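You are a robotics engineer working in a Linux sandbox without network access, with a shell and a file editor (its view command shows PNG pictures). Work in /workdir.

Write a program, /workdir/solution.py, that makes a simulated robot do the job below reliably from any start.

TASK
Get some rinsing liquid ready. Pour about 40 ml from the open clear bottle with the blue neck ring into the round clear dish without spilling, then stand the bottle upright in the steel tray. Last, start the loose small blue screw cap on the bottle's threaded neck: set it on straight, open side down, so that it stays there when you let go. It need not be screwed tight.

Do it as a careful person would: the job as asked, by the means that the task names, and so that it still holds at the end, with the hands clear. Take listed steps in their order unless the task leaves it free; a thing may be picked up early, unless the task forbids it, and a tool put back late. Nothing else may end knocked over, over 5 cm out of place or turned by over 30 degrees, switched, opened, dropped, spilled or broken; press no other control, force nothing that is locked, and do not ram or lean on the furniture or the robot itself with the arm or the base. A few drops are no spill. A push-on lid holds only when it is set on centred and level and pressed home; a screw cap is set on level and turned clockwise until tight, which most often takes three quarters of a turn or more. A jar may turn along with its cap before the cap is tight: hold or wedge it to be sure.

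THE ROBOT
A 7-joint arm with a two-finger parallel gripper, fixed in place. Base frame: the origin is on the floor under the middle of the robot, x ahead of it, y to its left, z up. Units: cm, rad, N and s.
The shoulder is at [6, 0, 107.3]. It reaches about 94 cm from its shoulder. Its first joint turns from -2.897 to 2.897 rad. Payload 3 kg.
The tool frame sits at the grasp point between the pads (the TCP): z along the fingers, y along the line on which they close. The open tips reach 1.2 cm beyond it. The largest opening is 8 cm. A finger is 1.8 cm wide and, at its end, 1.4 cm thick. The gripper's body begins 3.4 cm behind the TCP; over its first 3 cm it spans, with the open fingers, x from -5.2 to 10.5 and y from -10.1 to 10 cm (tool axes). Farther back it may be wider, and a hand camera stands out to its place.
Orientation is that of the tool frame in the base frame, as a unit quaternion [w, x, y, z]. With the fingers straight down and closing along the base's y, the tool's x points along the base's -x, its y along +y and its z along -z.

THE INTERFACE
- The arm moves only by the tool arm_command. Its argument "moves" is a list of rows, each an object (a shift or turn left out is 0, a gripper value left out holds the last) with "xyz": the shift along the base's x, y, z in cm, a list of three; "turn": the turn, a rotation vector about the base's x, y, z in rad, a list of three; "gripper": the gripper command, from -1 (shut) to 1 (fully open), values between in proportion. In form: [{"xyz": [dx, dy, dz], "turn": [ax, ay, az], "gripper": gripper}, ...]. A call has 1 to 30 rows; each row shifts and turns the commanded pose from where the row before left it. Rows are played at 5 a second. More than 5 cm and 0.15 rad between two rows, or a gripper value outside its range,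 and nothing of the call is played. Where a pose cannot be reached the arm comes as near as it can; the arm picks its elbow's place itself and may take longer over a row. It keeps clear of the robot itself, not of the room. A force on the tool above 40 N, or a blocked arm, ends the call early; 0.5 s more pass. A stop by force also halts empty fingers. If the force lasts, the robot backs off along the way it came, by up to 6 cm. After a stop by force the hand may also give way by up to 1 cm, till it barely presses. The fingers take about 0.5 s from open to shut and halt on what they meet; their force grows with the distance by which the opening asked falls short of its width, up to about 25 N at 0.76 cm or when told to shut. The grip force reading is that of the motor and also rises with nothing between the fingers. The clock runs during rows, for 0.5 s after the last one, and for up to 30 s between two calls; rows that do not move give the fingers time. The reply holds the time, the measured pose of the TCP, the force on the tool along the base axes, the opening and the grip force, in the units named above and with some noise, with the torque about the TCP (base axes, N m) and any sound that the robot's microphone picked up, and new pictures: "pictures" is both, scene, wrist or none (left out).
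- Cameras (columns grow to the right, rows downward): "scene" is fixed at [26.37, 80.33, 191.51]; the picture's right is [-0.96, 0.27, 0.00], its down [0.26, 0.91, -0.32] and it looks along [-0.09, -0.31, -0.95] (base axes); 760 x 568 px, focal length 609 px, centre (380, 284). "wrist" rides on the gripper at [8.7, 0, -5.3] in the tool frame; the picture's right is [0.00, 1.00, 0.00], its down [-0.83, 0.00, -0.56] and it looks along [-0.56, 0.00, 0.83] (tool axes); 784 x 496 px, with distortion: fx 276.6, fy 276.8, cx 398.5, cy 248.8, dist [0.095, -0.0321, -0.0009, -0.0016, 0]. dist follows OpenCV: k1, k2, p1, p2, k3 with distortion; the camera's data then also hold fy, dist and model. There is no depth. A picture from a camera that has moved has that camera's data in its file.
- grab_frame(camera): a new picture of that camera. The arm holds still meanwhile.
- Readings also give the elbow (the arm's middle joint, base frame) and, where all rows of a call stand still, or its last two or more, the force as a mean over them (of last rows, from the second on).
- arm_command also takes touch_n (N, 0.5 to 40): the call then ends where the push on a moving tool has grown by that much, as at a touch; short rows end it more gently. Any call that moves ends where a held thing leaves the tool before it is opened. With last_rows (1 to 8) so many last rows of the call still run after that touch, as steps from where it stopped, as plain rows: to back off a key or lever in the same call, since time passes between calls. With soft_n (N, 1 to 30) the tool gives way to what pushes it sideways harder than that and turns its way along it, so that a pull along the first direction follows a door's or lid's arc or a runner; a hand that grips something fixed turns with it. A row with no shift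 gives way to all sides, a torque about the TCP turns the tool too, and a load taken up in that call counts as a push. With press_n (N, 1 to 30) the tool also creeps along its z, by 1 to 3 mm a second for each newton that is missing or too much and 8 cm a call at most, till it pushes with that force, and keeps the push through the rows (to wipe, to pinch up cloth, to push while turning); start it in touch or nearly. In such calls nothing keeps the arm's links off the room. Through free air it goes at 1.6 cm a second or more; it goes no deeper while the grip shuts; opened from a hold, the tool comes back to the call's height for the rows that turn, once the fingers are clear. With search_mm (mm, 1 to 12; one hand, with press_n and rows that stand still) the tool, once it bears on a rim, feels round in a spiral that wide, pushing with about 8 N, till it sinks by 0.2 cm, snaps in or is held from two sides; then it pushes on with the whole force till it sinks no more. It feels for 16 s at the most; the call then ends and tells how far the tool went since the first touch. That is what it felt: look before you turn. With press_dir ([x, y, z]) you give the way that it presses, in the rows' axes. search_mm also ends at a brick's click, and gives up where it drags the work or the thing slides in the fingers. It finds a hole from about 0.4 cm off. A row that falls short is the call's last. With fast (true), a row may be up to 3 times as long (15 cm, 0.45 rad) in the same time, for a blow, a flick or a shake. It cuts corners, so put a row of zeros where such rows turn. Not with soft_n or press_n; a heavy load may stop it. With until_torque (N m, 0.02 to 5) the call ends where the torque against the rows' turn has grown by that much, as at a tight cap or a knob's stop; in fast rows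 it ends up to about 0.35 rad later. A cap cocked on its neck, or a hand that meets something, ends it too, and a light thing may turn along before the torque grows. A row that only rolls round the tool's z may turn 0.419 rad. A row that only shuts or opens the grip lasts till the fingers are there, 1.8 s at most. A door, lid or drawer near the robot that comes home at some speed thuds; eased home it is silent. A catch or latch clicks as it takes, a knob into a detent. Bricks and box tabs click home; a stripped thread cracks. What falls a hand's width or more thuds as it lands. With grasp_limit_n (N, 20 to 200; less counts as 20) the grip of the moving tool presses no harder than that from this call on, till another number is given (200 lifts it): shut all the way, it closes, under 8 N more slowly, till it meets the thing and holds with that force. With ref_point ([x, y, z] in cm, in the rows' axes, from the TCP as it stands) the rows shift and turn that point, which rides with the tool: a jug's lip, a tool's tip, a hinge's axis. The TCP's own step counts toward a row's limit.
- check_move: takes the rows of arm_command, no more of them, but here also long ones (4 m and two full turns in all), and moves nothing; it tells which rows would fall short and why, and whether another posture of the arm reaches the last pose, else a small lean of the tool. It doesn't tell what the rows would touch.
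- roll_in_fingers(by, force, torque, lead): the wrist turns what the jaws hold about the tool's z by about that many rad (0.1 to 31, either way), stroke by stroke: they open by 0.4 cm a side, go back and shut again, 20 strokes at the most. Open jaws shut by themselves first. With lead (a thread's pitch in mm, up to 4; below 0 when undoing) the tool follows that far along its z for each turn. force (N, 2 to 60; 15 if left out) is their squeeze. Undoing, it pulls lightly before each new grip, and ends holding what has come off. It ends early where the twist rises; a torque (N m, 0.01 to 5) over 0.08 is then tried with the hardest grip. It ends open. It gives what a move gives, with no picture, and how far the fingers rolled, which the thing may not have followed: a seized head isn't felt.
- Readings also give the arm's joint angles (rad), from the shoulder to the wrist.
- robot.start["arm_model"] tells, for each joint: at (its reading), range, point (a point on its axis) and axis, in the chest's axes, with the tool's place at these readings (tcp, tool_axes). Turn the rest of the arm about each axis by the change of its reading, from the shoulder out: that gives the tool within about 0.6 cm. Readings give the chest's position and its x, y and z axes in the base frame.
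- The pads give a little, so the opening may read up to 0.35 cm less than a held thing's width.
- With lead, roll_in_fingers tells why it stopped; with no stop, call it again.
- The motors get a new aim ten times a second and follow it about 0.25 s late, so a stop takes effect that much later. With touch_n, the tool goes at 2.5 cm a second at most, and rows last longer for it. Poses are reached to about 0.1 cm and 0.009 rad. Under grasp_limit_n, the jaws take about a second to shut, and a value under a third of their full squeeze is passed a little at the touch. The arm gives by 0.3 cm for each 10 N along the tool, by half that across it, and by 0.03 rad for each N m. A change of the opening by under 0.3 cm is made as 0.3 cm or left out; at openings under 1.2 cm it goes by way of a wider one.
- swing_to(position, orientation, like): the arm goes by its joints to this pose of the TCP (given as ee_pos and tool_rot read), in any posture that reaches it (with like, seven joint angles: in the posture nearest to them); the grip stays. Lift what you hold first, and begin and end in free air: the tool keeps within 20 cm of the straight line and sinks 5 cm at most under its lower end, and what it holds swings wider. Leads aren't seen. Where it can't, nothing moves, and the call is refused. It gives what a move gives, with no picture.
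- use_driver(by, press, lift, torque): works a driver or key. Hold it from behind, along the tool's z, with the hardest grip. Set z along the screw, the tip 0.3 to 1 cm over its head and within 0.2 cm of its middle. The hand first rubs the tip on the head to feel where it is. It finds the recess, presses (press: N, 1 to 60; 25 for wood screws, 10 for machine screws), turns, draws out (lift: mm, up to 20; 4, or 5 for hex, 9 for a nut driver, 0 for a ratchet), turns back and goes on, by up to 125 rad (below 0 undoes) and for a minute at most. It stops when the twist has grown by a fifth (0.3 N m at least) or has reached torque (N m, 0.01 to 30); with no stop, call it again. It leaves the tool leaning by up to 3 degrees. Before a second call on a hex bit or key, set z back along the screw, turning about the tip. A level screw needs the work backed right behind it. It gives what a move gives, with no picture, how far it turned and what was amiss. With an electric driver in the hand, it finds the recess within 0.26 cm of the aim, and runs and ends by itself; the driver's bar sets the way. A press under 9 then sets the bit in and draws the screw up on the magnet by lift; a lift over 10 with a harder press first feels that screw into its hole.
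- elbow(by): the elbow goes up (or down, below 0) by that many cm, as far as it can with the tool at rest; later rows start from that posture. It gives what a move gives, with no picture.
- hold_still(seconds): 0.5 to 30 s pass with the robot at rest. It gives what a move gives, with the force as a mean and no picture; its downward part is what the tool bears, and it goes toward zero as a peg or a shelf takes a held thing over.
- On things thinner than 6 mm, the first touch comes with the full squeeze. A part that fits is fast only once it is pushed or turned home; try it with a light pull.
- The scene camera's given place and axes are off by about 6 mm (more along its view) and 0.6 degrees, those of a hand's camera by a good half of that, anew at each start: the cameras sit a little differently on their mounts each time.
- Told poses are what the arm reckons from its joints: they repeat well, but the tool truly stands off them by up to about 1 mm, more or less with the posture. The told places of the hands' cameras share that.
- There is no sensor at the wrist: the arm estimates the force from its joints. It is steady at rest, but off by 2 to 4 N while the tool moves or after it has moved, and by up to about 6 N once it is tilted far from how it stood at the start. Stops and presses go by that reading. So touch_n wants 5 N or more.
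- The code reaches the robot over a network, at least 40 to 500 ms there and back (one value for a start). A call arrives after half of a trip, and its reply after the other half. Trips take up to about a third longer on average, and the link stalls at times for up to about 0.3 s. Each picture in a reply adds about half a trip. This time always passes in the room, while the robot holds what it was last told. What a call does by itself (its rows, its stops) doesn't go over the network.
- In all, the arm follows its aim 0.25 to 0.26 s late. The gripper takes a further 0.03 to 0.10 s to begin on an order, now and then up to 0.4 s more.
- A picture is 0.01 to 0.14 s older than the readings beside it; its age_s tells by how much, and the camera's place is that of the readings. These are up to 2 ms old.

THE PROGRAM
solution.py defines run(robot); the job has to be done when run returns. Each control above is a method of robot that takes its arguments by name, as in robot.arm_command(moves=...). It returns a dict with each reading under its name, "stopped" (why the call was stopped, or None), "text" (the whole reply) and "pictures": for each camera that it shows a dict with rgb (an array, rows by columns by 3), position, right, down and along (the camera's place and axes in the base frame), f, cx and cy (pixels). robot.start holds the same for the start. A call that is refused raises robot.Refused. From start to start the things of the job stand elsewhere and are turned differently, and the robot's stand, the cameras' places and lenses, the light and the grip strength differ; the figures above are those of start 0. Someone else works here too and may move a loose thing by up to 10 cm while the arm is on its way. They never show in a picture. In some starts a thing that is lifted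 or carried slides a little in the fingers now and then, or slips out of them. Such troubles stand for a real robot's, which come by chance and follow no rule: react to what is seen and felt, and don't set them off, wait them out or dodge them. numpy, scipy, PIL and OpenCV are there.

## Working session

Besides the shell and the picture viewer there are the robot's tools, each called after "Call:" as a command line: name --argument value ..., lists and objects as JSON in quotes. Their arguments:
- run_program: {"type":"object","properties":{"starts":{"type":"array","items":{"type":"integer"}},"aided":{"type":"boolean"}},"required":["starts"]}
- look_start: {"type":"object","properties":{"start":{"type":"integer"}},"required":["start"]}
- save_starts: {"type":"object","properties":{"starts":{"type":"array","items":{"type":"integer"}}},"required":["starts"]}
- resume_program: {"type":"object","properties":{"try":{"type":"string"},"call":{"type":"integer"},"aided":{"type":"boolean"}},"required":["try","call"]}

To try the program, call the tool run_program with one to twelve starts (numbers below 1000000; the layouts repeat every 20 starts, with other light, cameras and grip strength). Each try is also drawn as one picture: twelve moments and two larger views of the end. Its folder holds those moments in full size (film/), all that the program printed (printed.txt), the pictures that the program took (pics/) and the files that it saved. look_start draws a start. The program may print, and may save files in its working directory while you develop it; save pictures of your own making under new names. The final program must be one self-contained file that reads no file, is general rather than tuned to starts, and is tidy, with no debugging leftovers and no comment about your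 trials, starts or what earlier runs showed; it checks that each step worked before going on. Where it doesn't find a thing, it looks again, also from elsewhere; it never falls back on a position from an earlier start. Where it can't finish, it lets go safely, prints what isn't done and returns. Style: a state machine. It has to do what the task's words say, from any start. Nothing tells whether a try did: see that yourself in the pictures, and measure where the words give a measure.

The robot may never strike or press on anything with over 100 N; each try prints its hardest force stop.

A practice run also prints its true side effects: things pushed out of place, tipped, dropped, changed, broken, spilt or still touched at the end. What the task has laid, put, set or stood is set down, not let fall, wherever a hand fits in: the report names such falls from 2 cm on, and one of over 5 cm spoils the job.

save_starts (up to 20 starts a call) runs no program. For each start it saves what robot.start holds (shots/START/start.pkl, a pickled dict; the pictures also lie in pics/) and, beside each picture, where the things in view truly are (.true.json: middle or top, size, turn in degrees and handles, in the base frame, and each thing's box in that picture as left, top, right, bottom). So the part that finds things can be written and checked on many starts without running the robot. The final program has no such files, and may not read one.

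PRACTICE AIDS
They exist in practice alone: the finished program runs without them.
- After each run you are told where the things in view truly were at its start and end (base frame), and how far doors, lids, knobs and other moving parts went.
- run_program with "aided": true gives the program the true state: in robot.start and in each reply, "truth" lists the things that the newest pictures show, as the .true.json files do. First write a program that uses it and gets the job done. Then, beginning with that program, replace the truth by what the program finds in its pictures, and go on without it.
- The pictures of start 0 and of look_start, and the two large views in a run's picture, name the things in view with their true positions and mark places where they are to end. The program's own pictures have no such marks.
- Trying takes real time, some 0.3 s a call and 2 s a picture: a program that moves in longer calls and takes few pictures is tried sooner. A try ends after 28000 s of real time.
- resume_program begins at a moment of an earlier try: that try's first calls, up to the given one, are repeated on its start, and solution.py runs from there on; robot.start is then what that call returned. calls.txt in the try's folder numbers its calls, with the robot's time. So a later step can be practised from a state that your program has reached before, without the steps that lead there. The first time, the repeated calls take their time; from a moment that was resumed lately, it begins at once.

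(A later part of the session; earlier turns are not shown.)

View /workdir/pics/m0.png

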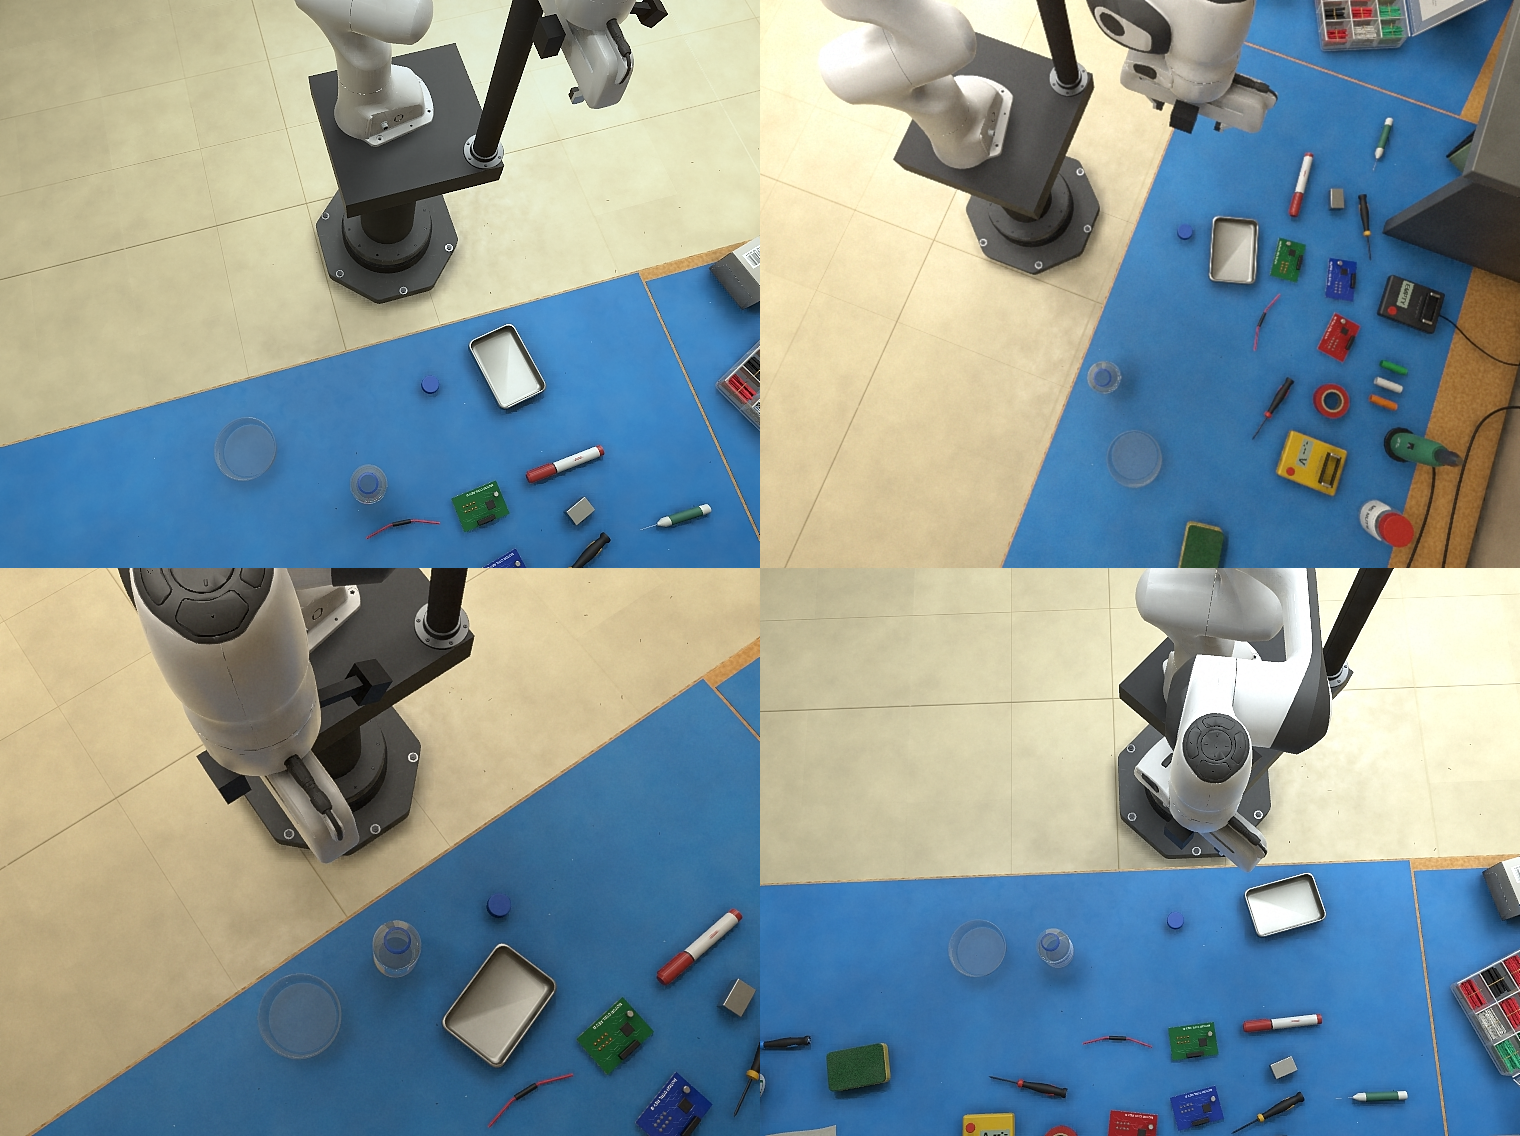

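View /workdir/pics/m1.png

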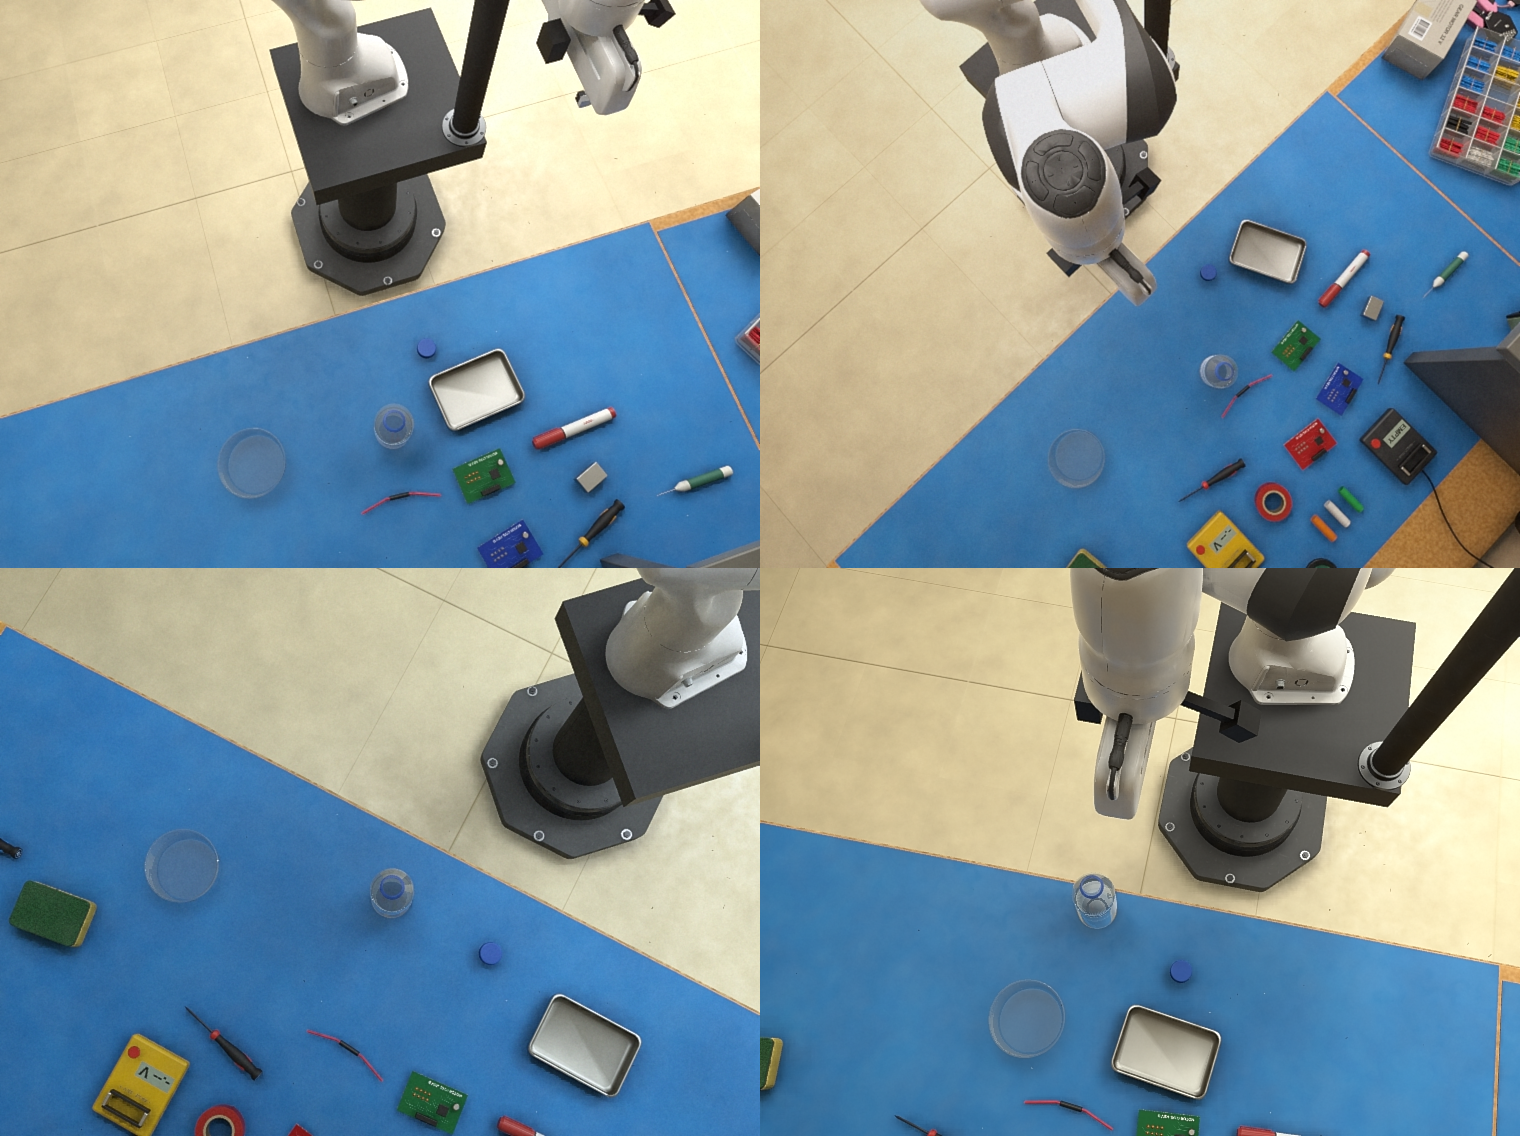

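View /workdir/pics/m2.png

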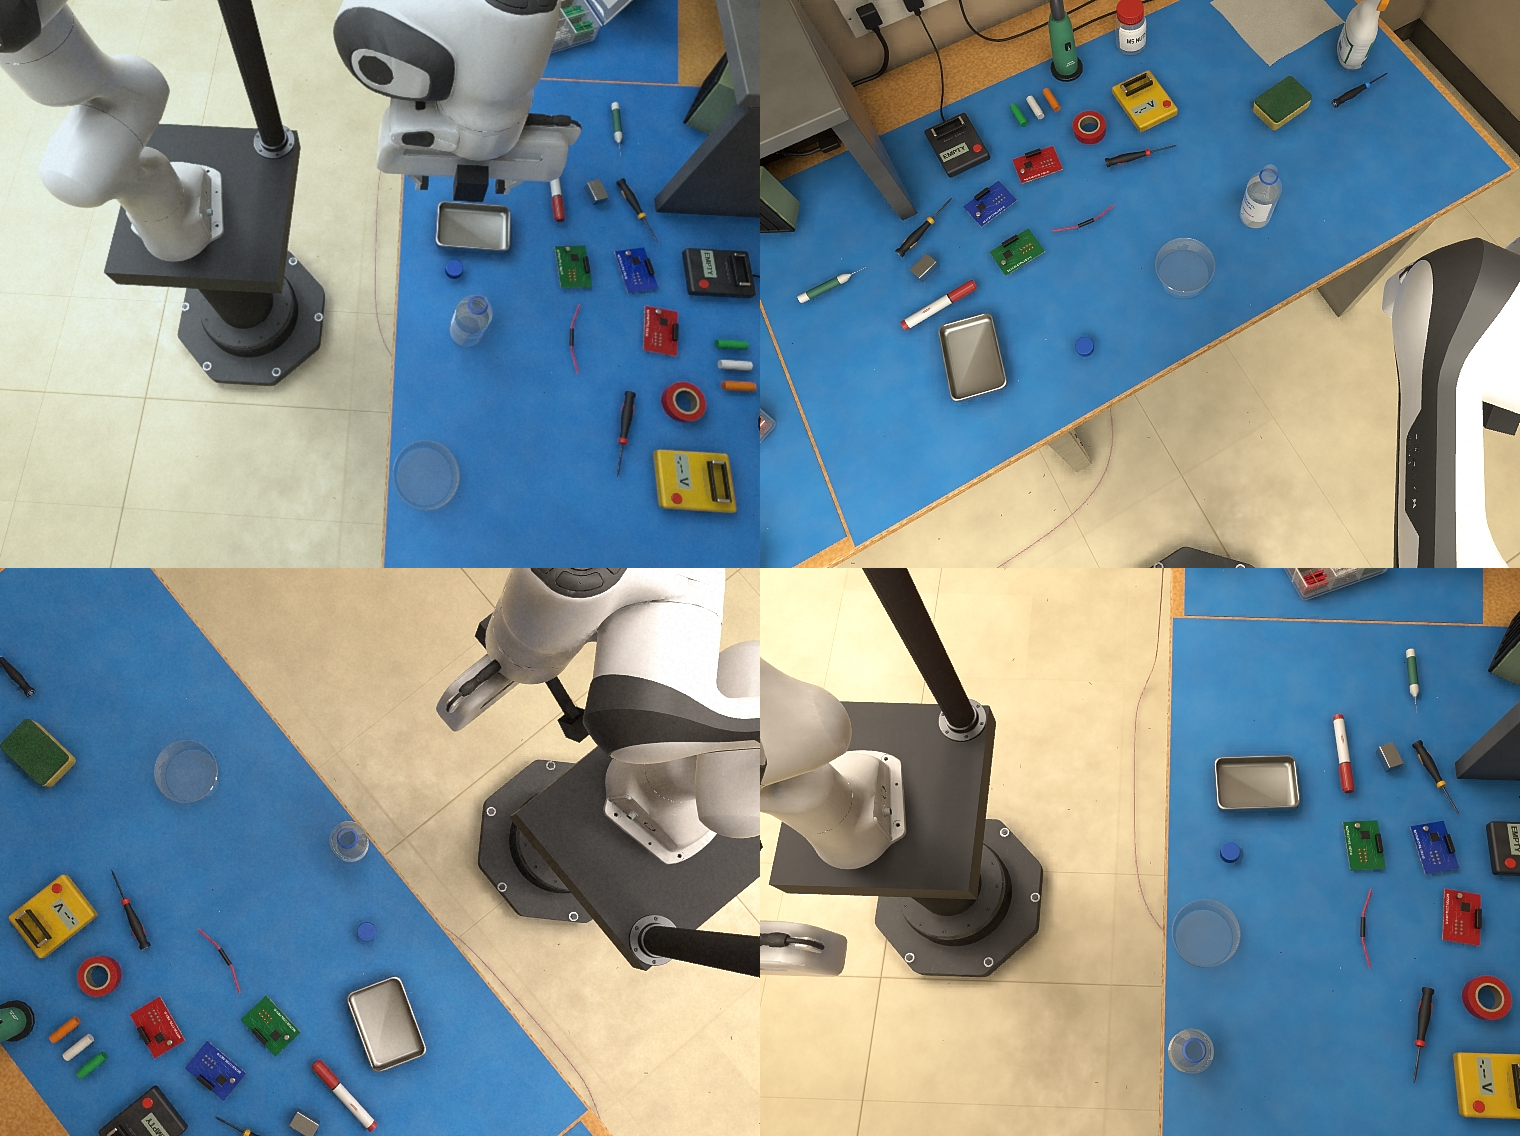

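View /workdir/pics/m3.png

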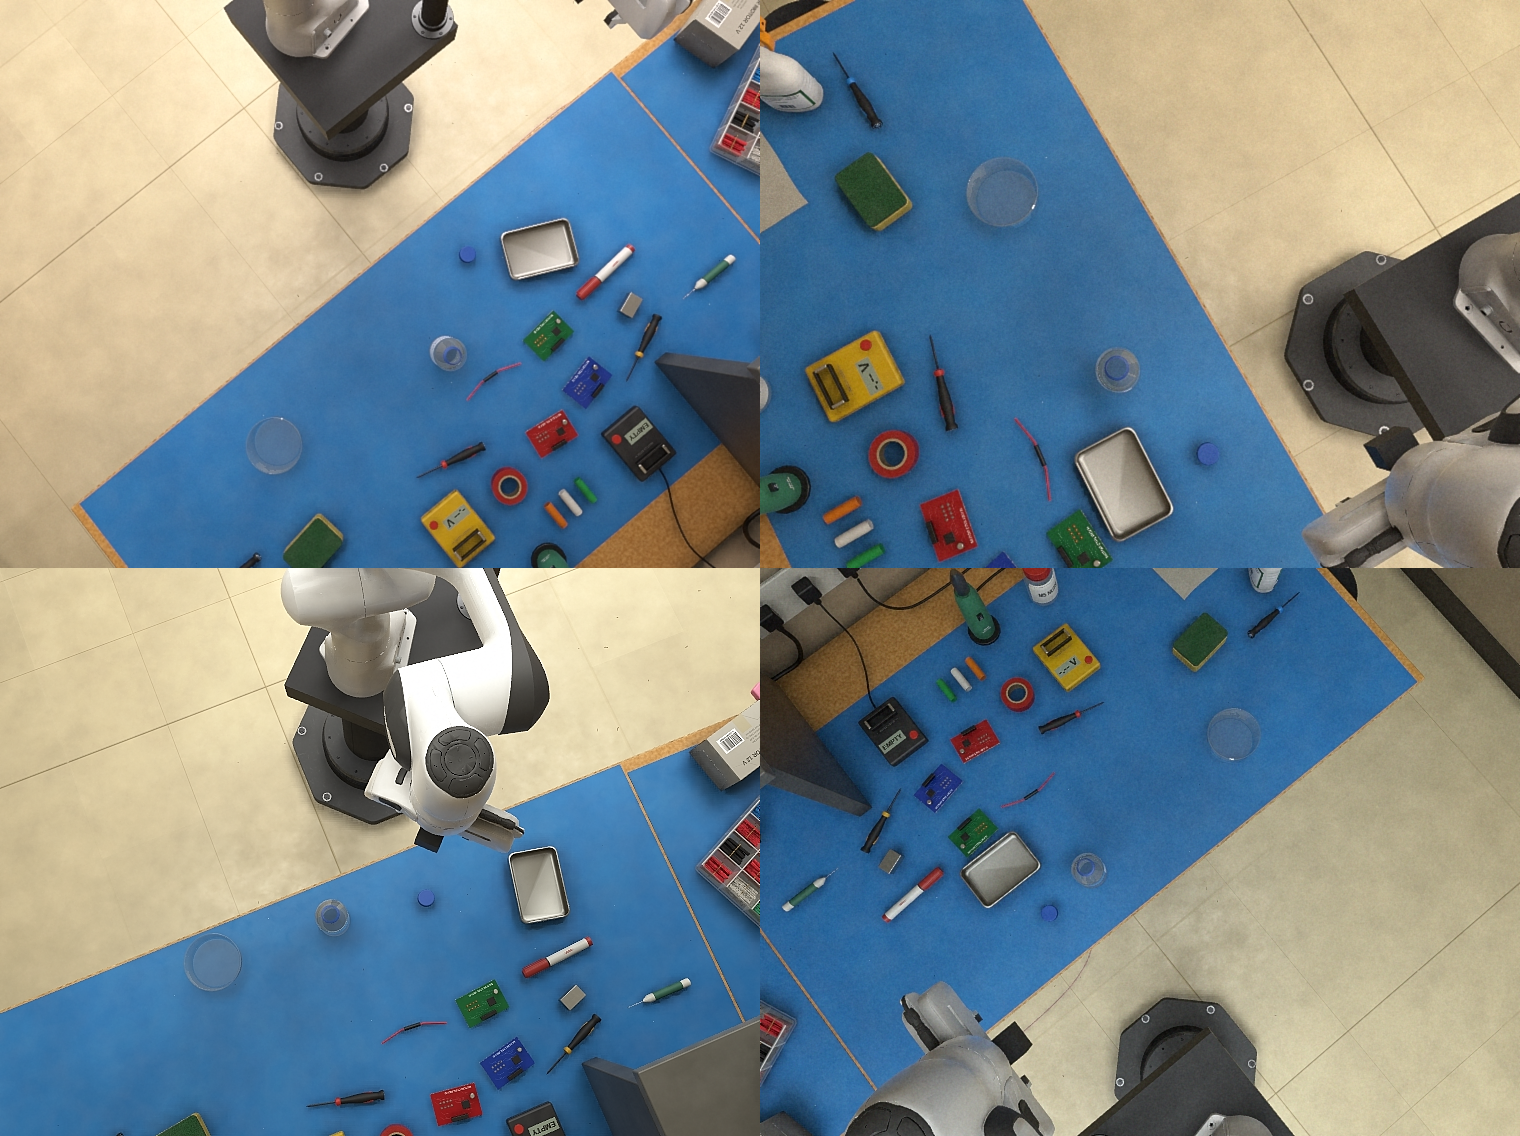

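View /workdir/pics/m4.png

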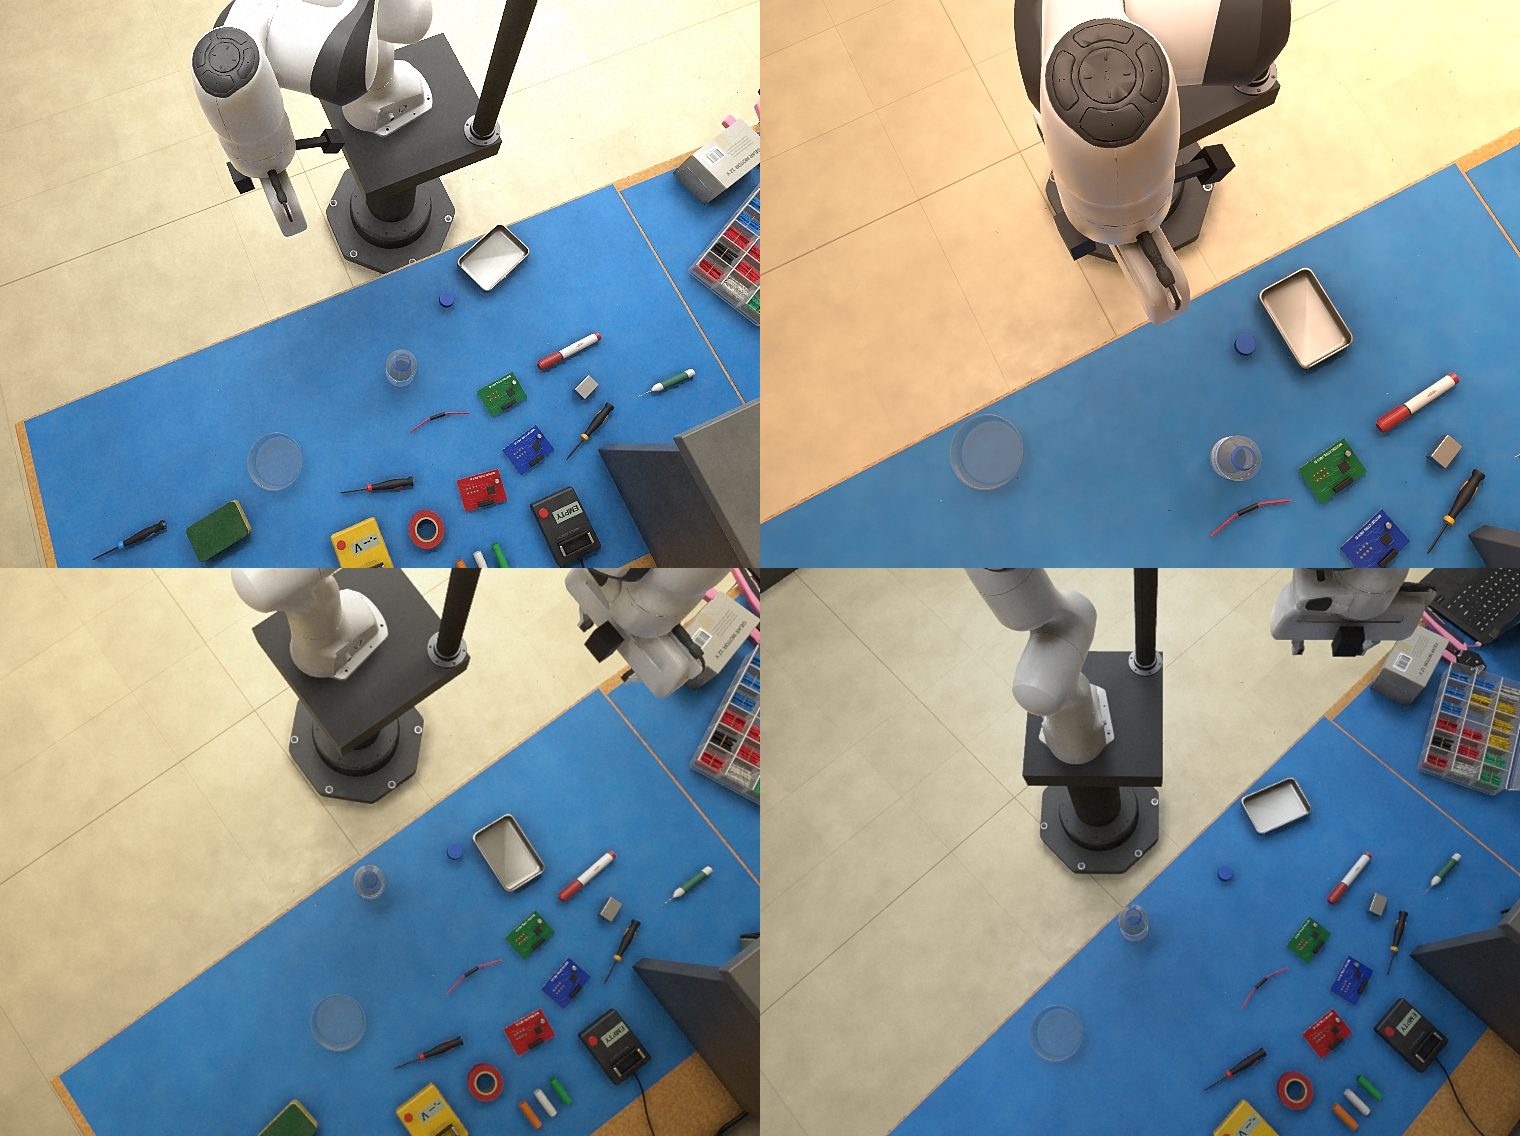

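```bash
cd /workdir; python3 -c "
import pickle,json
import numpy as np, cv2
tiles=[]
for s in range(20):
    d=pickle.load(open(f'shots/{s}/start.pkl','rb'))
    t=json.load(open(f'shots/{s}/pics/000_wrist.true.json'))
    im=d['pictures']['wrist']['rgb']
    for th in t['things']:
        if th['name']=='alcohol bottle':
            b=th['box']; cx=(b[0]+b[2])//2; cy=(b[1]+b[3])//2
            r=max(b[2]-b[0],b[3]-b[1])//2+10
            p=cv2.getRectSubPix(im,(2*r,2*r),(cx,cy))
            p=cv2.resize(p,(380,380),interpolation=cv2.INTER_CUBIC)
            cv2.putText(p,str(s),(5,20),0,0.7,(255,255,0),2)
            tiles.append(p)
print(len(tiles))
while len(tiles)%4: tiles.append(tiles[0]*0)
m=np.vstack([np.hstack(tiles[i:i+4]) for i in range(0,len(tiles),4)])
cv2.imwrite('pics/bw.png',m[:,:,::-1])
"
```

```text
20
```

View /workdir/pics/bw.png

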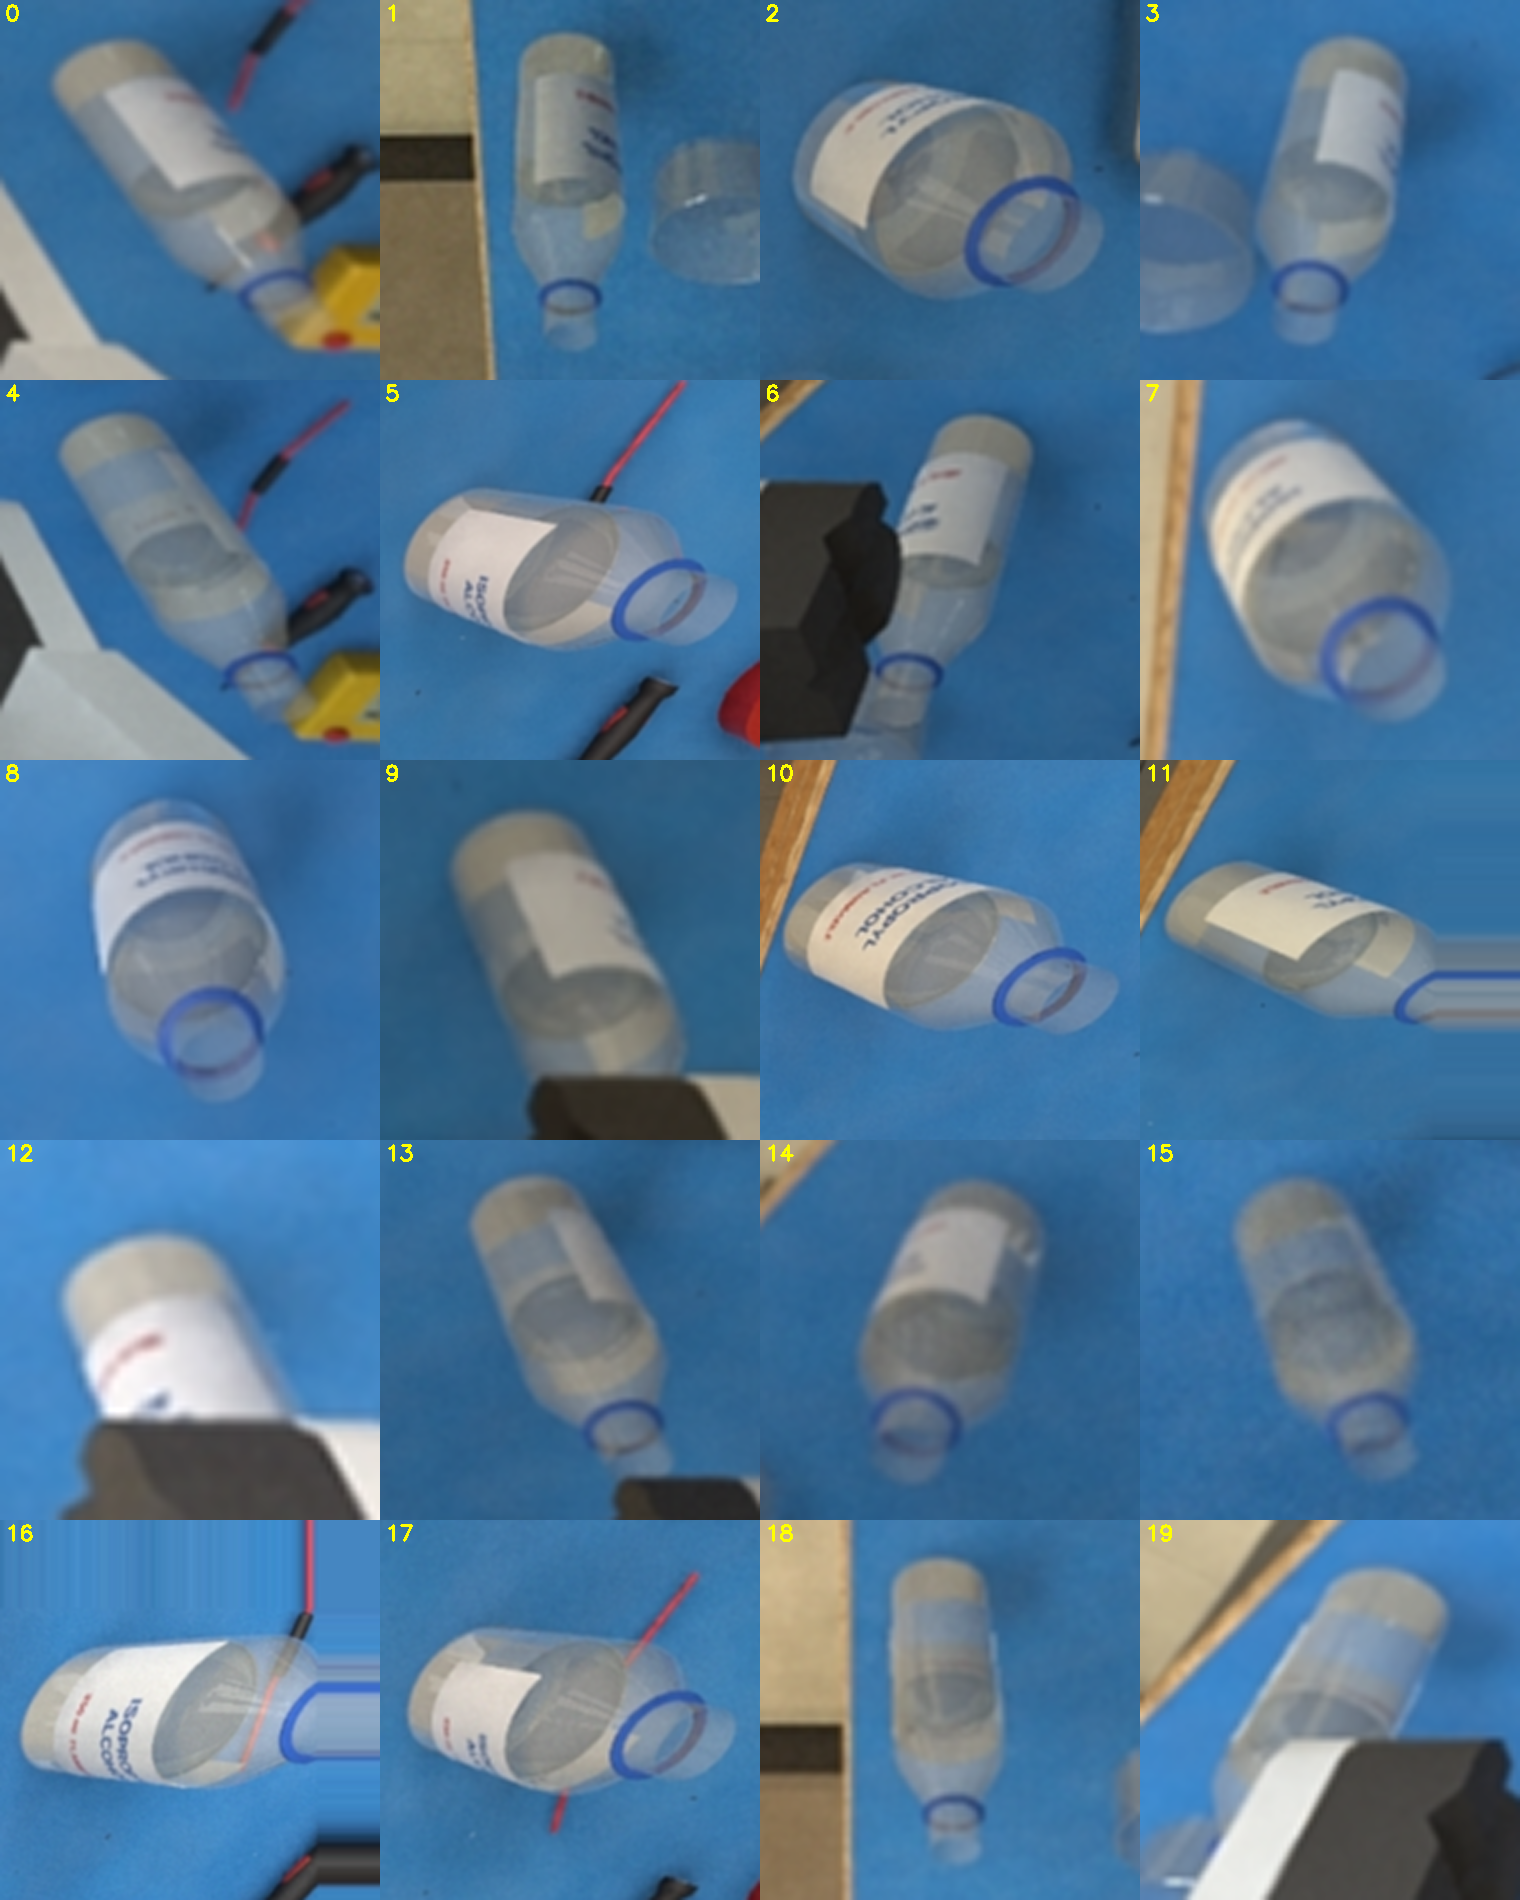

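```bash
mkdir -p /workdir/dev; cd /workdir/dev; cat > kin.py <<'EOF'
import numpy as np
from scipy.spatial.transform import Rotation as Rot

def skew(a):
    return np.array([[0,-a[2],a[1]],[a[2],0,-a[0]],[-a[1],a[0],0.]])
def rodr(a,t):
    K=skew(a); return np.eye(3)+np.sin(t)*K+(1-np.cos(t))*K@K
class Arm:
    def __init__(s,start):
        m=start['arm_model']
        s.at=np.array(m['at']); s.rng=np.array(m['range'])
        o=np.array(start['chest position'])
        s.pt=np.array(m['point'])+o; s.ax=np.array(m['axis']); s.ax/=np.linalg.norm(s.ax,axis=1)[:,None]
        s.tcp=np.array(m['tcp'])+o; s.R0=np.array(m['tool_axes']).T
    def fk(s,q):
        R=np.eye(3); t=np.zeros(3); P=[];A=[]
        for i in range(7):
            P.append(R@s.pt[i]+t); A.append(R@s.ax[i])
            Ri=rodr(s.ax[i],q[i]-s.at[i])
            t=t+R@(s.pt[i]-Ri@s.pt[i]); R=R@Ri
        return R@s.tcp+t, R@s.R0, np.array(P), np.array(A)
    def ik(s,p,R,q,it=60):
        q=np.array(q,float)
        for k in range(it):
            p0,R0,P,A=s.fk(q)
            e=np.r_[(p-p0)/30,Rot.from_matrix(R@R0.T).as_rotvec()]
            if np.linalg.norm(e)<1e-4: return q,True
            J=np.vstack([np.cross(A,p0-P).T/30,A.T])
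            dq=J.T@np.linalg.solve(J@J.T+1e-3*np.eye(6),e)
            dq*=min(1,0.4/np.abs(dq).max())
            q=np.clip(q+dq,s.rng[:,0],s.rng[:,1])
        return q,False
def side(az,pitch):
    z=np.array([np.cos(az)*np.cos(pitch),np.sin(az)*np.cos(pitch),-np.sin(pitch)])
    x=np.array([np.cos(az)*np.sin(pitch),np.sin(az)*np.sin(pitch),np.cos(pitch)])
    return np.c_[x,np.cross(z,x),z]
EOF
cat > t1.py <<'EOF'
import pickle,numpy as np
from kin import *
np.set_printoptions(precision=2,suppress=True,linewidth=160)
d=pickle.load(open('../shots/0/start.pkl','rb')); a=Arm(d)
for s in (1,2,9):
    e=pickle.load(open(f'../shots/{s}/start.pkl','rb'))
    p,R,P,A=a.fk(e['joint angles']); print(p,e['ee_pos'])
p,R,P,A=a.fk(np.zeros(7)); print(p);print(R);print(P);print(A)
p,R,P,A=a.fk([0,0,0,1.57,0,1.57,0]); print(p);print(R);print(P);print(A)
rng=np.random.default_rng(0)
for dist in (52,60,70,81):
  for pitch in (0,15,30):
    for az in (-90,-60,-30,0,30,60,90):
        best=None
        for k in range(25):
            q0=rng.uniform(a.rng[:,0],a.rng[:,1])*0.7; q0[0]=rng.uniform(-1,1); q0[1]=abs(q0[1]); q0[2]=rng.uniform(-1,1); q0[3]=1.8
            q,ok=a.ik(np.array([6+dist,0,94.]),side(np.radians(az),np.radians(pitch)),q0,40)
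            if not ok: continue
            p,R,P,A=a.fk(q)
            m=min((q-a.rng[:,0]).min(),(a.rng[:,1]-q).min())
            sc=min(m/0.4,(P[4][2]-86-6)/5,(P[3][2]-100)/10)
            if best is None or sc>best[0]: best=(sc,q,P[4][2]-86,P[3][2],m)
        if best: print(dist,pitch,az,'%.2f'%best[0],best[1],'wz %.1f ez %.0f m %.2f'%best[2:])
        else: print(dist,pitch,az,None)
EOF
time python3 t1.py
```

```text
[  3.73  49.9  117.76] [3.68, 49.91, 117.76]
[ 23.67  42.37 119.95] [23.6, 42.4, 119.93]
[ 48.47  -5.56 125.54] [48.46, -5.61, 125.51]
[ -2.78   0.03 197.99]
[[ 1.  0. -0.]
 [-0.  1.  0.]
 [ 0. -0.  1.]]
[[  6.01   0.01 107.29]
 [  6.01   0.01 107.29]
 [  6.01   0.01 138.89]
 [ 14.26   0.01 138.89]
 [  6.01   0.02 177.29]
 [  6.01   0.02 177.29]
 [ -2.79   0.02 187.99]]
[[ 0.  0.  1.]
 [-0.  1.  0.]
 [ 0.  0.  1.]
 [-0.  1. -0.]
 [ 0.  0.  1.]
 [ 0.  1. -0.]
 [-0.  0.  1.]]
[ 61.48   0.02 126.49]
[[-1. -0.  0.]
 [-0.  1. -0.]
 [-0. -0. -1.]]
[[  6.01   0.01 107.29]
 [  6.01   0.01 107.29]
 [  6.01   0.01 138.89]
 [ 14.26   0.01 138.89]
 [ 52.65   0.02 147.17]
 [ 52.65   0.02 147.17]
 [ 61.47   0.01 136.49]]
[[ 0.  0.  1.]
 [-0.  1.  0.]
 [ 0.  0.  1.]
 [-0.  1. -0.]
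 [ 1.  0.  0.]
 [-0.  1. -0.]
 [ 0. -0. -1.]]
52 0 -90 1.97 [-0.38  0.84  0.91  1.98 -1.6   2.27 -0.46] wz 15.9 ez 125 m 0.85
52 0 -60 1.68 [ 1.12  0.48 -0.74  2.36 -1.52  1.25 -0.4 ] wz 16.1 ez 132 m 0.67
52 0 -30 1.19 [-1.64 -0.62  1.95  2.56 -2.16  0.93  0.08] wz 16.8 ez 131 m 0.47
52 0 0 0.34 [-1.71  1.38  1.25  2.65  2.73  0.97 -1.18] wz 11.3 ez 111 m 0.14
52 0 30 1.07 [-0.86  0.25  0.59  2.61  2.28  1.25  0.15] wz 16.7 ez 136 m 0.43
52 0 60 1.68 [-0.81  0.4   0.42  2.36  1.61  1.38  0.4 ] wz 16.1 ez 134 m 0.67
52 0 90 1.96 [ 0.11  0.67 -0.59  1.98  1.43  2.05  0.48] wz 15.8 ez 128 m 1.06
52 15 -90 2.50 [-0.39  0.63  0.85  2.04 -1.4   1.92 -0.5 ] wz 20.8 ez 130 m 1.00
52 15 -60 1.60 [ 0.54  0.24 -0.21  2.4  -1.58  1.21 -0.53] wz 20.7 ez 136 m 0.64
52 15 -30 1.14 [ 0.89  0.12 -0.71  2.58 -2.28  0.92 -0.31] wz 21.5 ez 138 m 0.46
52 15 0 None
52 15 30 1.40 [-1.62  0.81  1.42  2.47  2.3   0.4  -0.23] wz 21.6 ez 128 m 0.56
52 15 60 1.60 [-0.6   0.24  0.28  2.4   1.58  1.19  0.53] wz 20.7 ez 136 m 0.64
52 15 90 2.49 [ 0.3   0.58 -0.75  2.04  1.35  1.86  0.51] wz 20.8 ez 130 m 1.00
52 30 -90 2.32 [-0.3   0.4   0.66  2.11 -1.17  1.52 -0.6 ] wz 24.6 ez 134 m 0.93
52 30 -60 1.59 [-0.71  0.25  0.98  2.4  -1.58  1.17 -0.69] wz 24.2 ez 137 m 0.63
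52 30 -30 1.32 [ 1.15  0.1  -1.07  2.51 -2.15  0.56 -0.5 ] wz 25.0 ez 138 m 0.53
52 30 0 None
52 30 30 1.50 [-1.51  0.47  1.44  2.44  2.24  0.28  0.16] wz 25.9 ez 135 m 0.60
52 30 60 1.59 [ 0.61  0.22 -0.88  2.4   1.56  1.14  0.69] wz 24.2 ez 137 m 0.63
52 30 90 2.35 [ 0.57  0.54 -0.97  2.1   1.29  1.67  0.55] wz 24.8 ez 132 m 0.94
60 0 -90 1.82 [-0.09  0.84  0.57  1.7  -1.58  2.08 -0.63] wz 15.1 ez 123 m 0.89
60 0 -60 1.95 [ 0.87  0.59 -0.58  2.12 -1.56  1.22 -0.49] wz 15.7 ez 130 m 0.92
60 0 -30 1.64 [ 1.16  0.61 -0.96  2.32 -2.21  0.93 -0.02] wz 16.8 ez 130 m 0.66
60 0 0 0.13 [ 1.46  1.27 -1.27  2.41 -2.81  0.97  1.05] wz 12.4 ez 114 m 0.05
60 0 30 1.59 [-1.08  0.55  0.88  2.33  2.23  0.98  0.06] wz 16.8 ez 131 m 0.63
60 0 60 1.95 [-0.91  0.61  0.63  2.12  1.54  1.2   0.49] wz 15.7 ez 129 m 0.92
60 0 90 1.82 [ 0.14  0.86 -0.63  1.7   1.61  2.12  0.63] wz 15.1 ez 123 m 0.87
60 15 -90 2.76 [ 0.23  0.62  0.11  1.77 -1.2   1.63 -0.69] wz 19.9 ez 128 m 1.11
60 15 -60 2.23 [ 0.43  0.4  -0.16  2.15 -1.59  1.16 -0.62] wz 20.3 ez 133 m 0.89
60 15 -30 1.57 [ 1.01  0.42 -0.9   2.29 -2.24  0.68 -0.21] wz 21.7 ez 134 m 0.63
60 15 0 None
60 15 30 1.59 [-1.21  0.58  1.11  2.27  2.23  0.55  0.08] wz 21.8 ez 132 m 0.64
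60 15 60 2.23 [-0.52  0.41  0.27  2.15  1.56  1.13  0.62] wz 20.3 ez 133 m 0.89
60 15 90 2.76 [-0.37  0.62  0.05  1.77  1.14  1.57  0.71] wz 19.8 ez 128 m 1.11
60 30 -90 3.01 [ 0.16  0.52  0.13  1.83 -1.06  1.42 -0.76] wz 23.9 ez 131 m 1.21
60 30 -60 2.22 [-0.34  0.38  0.59  2.15 -1.58  1.14 -0.78] wz 23.7 ez 134 m 0.89
60 30 -30 1.94 [ 0.63  0.28 -0.59  2.24 -2.09  0.47 -0.55] wz 24.8 ez 136 m 0.77
60 30 0 0.48 [ 1.35  0.82 -1.29  2.29  2.67  0.55  1.18] wz 21.3 ez 127 m 0.19
60 30 30 1.94 [-0.67  0.29  0.64  2.24  2.09  0.45  0.54] wz 24.9 ez 136 m 0.78
60 30 60 2.22 [ 0.3   0.37 -0.54  2.15  1.57  1.13  0.78] wz 23.7 ez 134 m 0.89
60 30 90 3.01 [-0.09  0.52 -0.21  1.83  1.09  1.45  0.74] wz 24.0 ez 131 m 1.21
70 0 -90 1.53 [ 0.18  1.03  0.22  1.22 -1.53  1.92 -0.87] wz 13.7 ez 117 m 0.70
70 0 -60 1.81 [ 0.61  0.75 -0.41  1.76 -1.58  1.22 -0.64] wz 15.1 ez 125 m 0.97
70 0 -30 1.80 [ 0.97  0.83 -0.92  1.96 -2.14  0.74 -0.06] wz 16.8 ez 125 m 0.72
70 0 0 None
70 0 30 1.81 [-0.98  0.84  0.93  1.96  2.14  0.73  0.05] wz 16.8 ez 125 m 0.72
70 0 60 1.81 [-0.51  0.73  0.29  1.76  1.64  1.28  0.64] wz 15.1 ez 126 m 1.00
70 0 90 1.54 [-0.14  1.04 -0.28  1.22  1.57  1.94  0.87] wz 13.7 ez 116 m 0.69
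70 15 -90 2.05 [ 0.31  0.9  -0.04  1.3  -1.17  1.63 -0.9 ] wz 18.6 ez 121 m 0.83
70 15 -60 2.69 [ 0.26  0.62 -0.04  1.79 -1.59  1.16 -0.77] wz 19.4 ez 128 m 1.11
70 15 -30 1.88 [ 1.04  0.92 -1.12  1.87 -2.11  0.27 -0.04] wz 21.8 ez 124 m 0.75
70 15 0 None
70 15 30 1.89 [-0.99  0.85  1.05  1.89  2.11  0.34  0.11] wz 21.8 ez 125 m 0.75
70 15 60 2.69 [-0.33  0.62  0.12  1.79  1.56  1.13  0.77] wz 19.5 ez 128 m 1.11
70 15 90 2.04 [-0.22  0.9  -0.1   1.3   1.26  1.68  0.88] wz 18.8 ez 120 m 0.83
70 30 -90 2.34 [ 0.27  0.79 -0.05  1.38 -0.98  1.44 -0.95] wz 22.8 ez 124 m 0.93
70 30 -60 2.92 [ 0.2   0.56 -0.03  1.79 -1.38  0.96 -0.95] wz 22.8 ez 130 m 1.17
70 30 -30 2.38 [ 0.4   0.51 -0.42  1.9  -1.91  0.38 -0.74] wz 24.0 ez 131 m 0.95
70 30 0 0.46 [ 0.78  0.67 -0.79  1.86  2.68  0.31  0.89] wz 23.1 ez 129 m 0.18
70 30 30 2.38 [-0.38  0.5   0.39  1.9   1.91  0.39  0.74] wz 24.0 ez 131 m 0.95
70 30 60 2.85 [ 0.04  0.57 -0.25  1.78  1.49  1.07  0.94] wz 22.9 ez 130 m 1.14
70 30 90 2.34 [-0.27  0.79  0.04  1.38  0.98  1.44  0.95] wz 22.8 ez 124 m 0.93
81 0 -90 None
81 0 -60 1.54 [ 0.38  1.03 -0.25  1.22 -1.58  1.22 -0.87] wz 13.7 ez 117 m 0.70
81 0 -30 1.95 [ 0.6   0.95 -0.66  1.51 -2.07  0.69 -0.31] wz 16.4 ez 120 m 0.78
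81 0 0 None
81 0 30 1.88 [-0.64  0.98  0.72  1.51  2.04  0.65  0.29] wz 16.4 ez 120 m 0.75
81 0 60 1.54 [-0.37  1.03  0.23  1.23  1.59  1.23  0.87] wz 13.7 ez 117 m 0.70
81 0 90 None
81 15 -90 None
81 15 -60 1.95 [ 0.2   0.93 -0.01  1.26 -1.53  1.15 -1.  ] wz 17.9 ez 119 m 0.79
81 15 -30 2.22 [ 0.43  0.84 -0.5   1.48 -1.94  0.47 -0.6 ] wz 20.4 ez 123 m 0.89
81 15 0 None
81 15 30 2.21 [-0.36  0.81  0.4   1.49  1.98  0.51  0.63] wz 20.2 ez 124 m 0.88
81 15 60 1.95 [-0.2   0.93  0.02  1.26  1.53  1.14  1.  ] wz 17.9 ez 119 m 0.79
81 15 90 None
81 30 -90 None
81 30 -60 2.09 [ 0.15  0.89 -0.    1.25 -1.26  1.01 -1.19] wz 21.1 ez 121 m 0.84
81 30 -30 2.43 [ 0.02  0.76 -0.    1.47 -1.7   0.47 -1.13] wz 21.6 ez 125 m 0.97
81 30 0 1.43 [ 0.6   0.97 -0.7   1.39  2.29  0.21  1.4 ] wz 19.6 ez 120 m 0.57
81 30 30 2.39 [-0.16  0.77  0.2   1.47  1.6   0.38  1.12] wz 21.7 ez 124 m 0.96
81 30 60 2.09 [-0.17  0.89  0.03  1.25  1.25  1.    1.2 ] wz 21.1 ez 121 m 0.84
81 30 90 None
real	0m17.763s
user	0m17.689s
sys	0m0.112s
```

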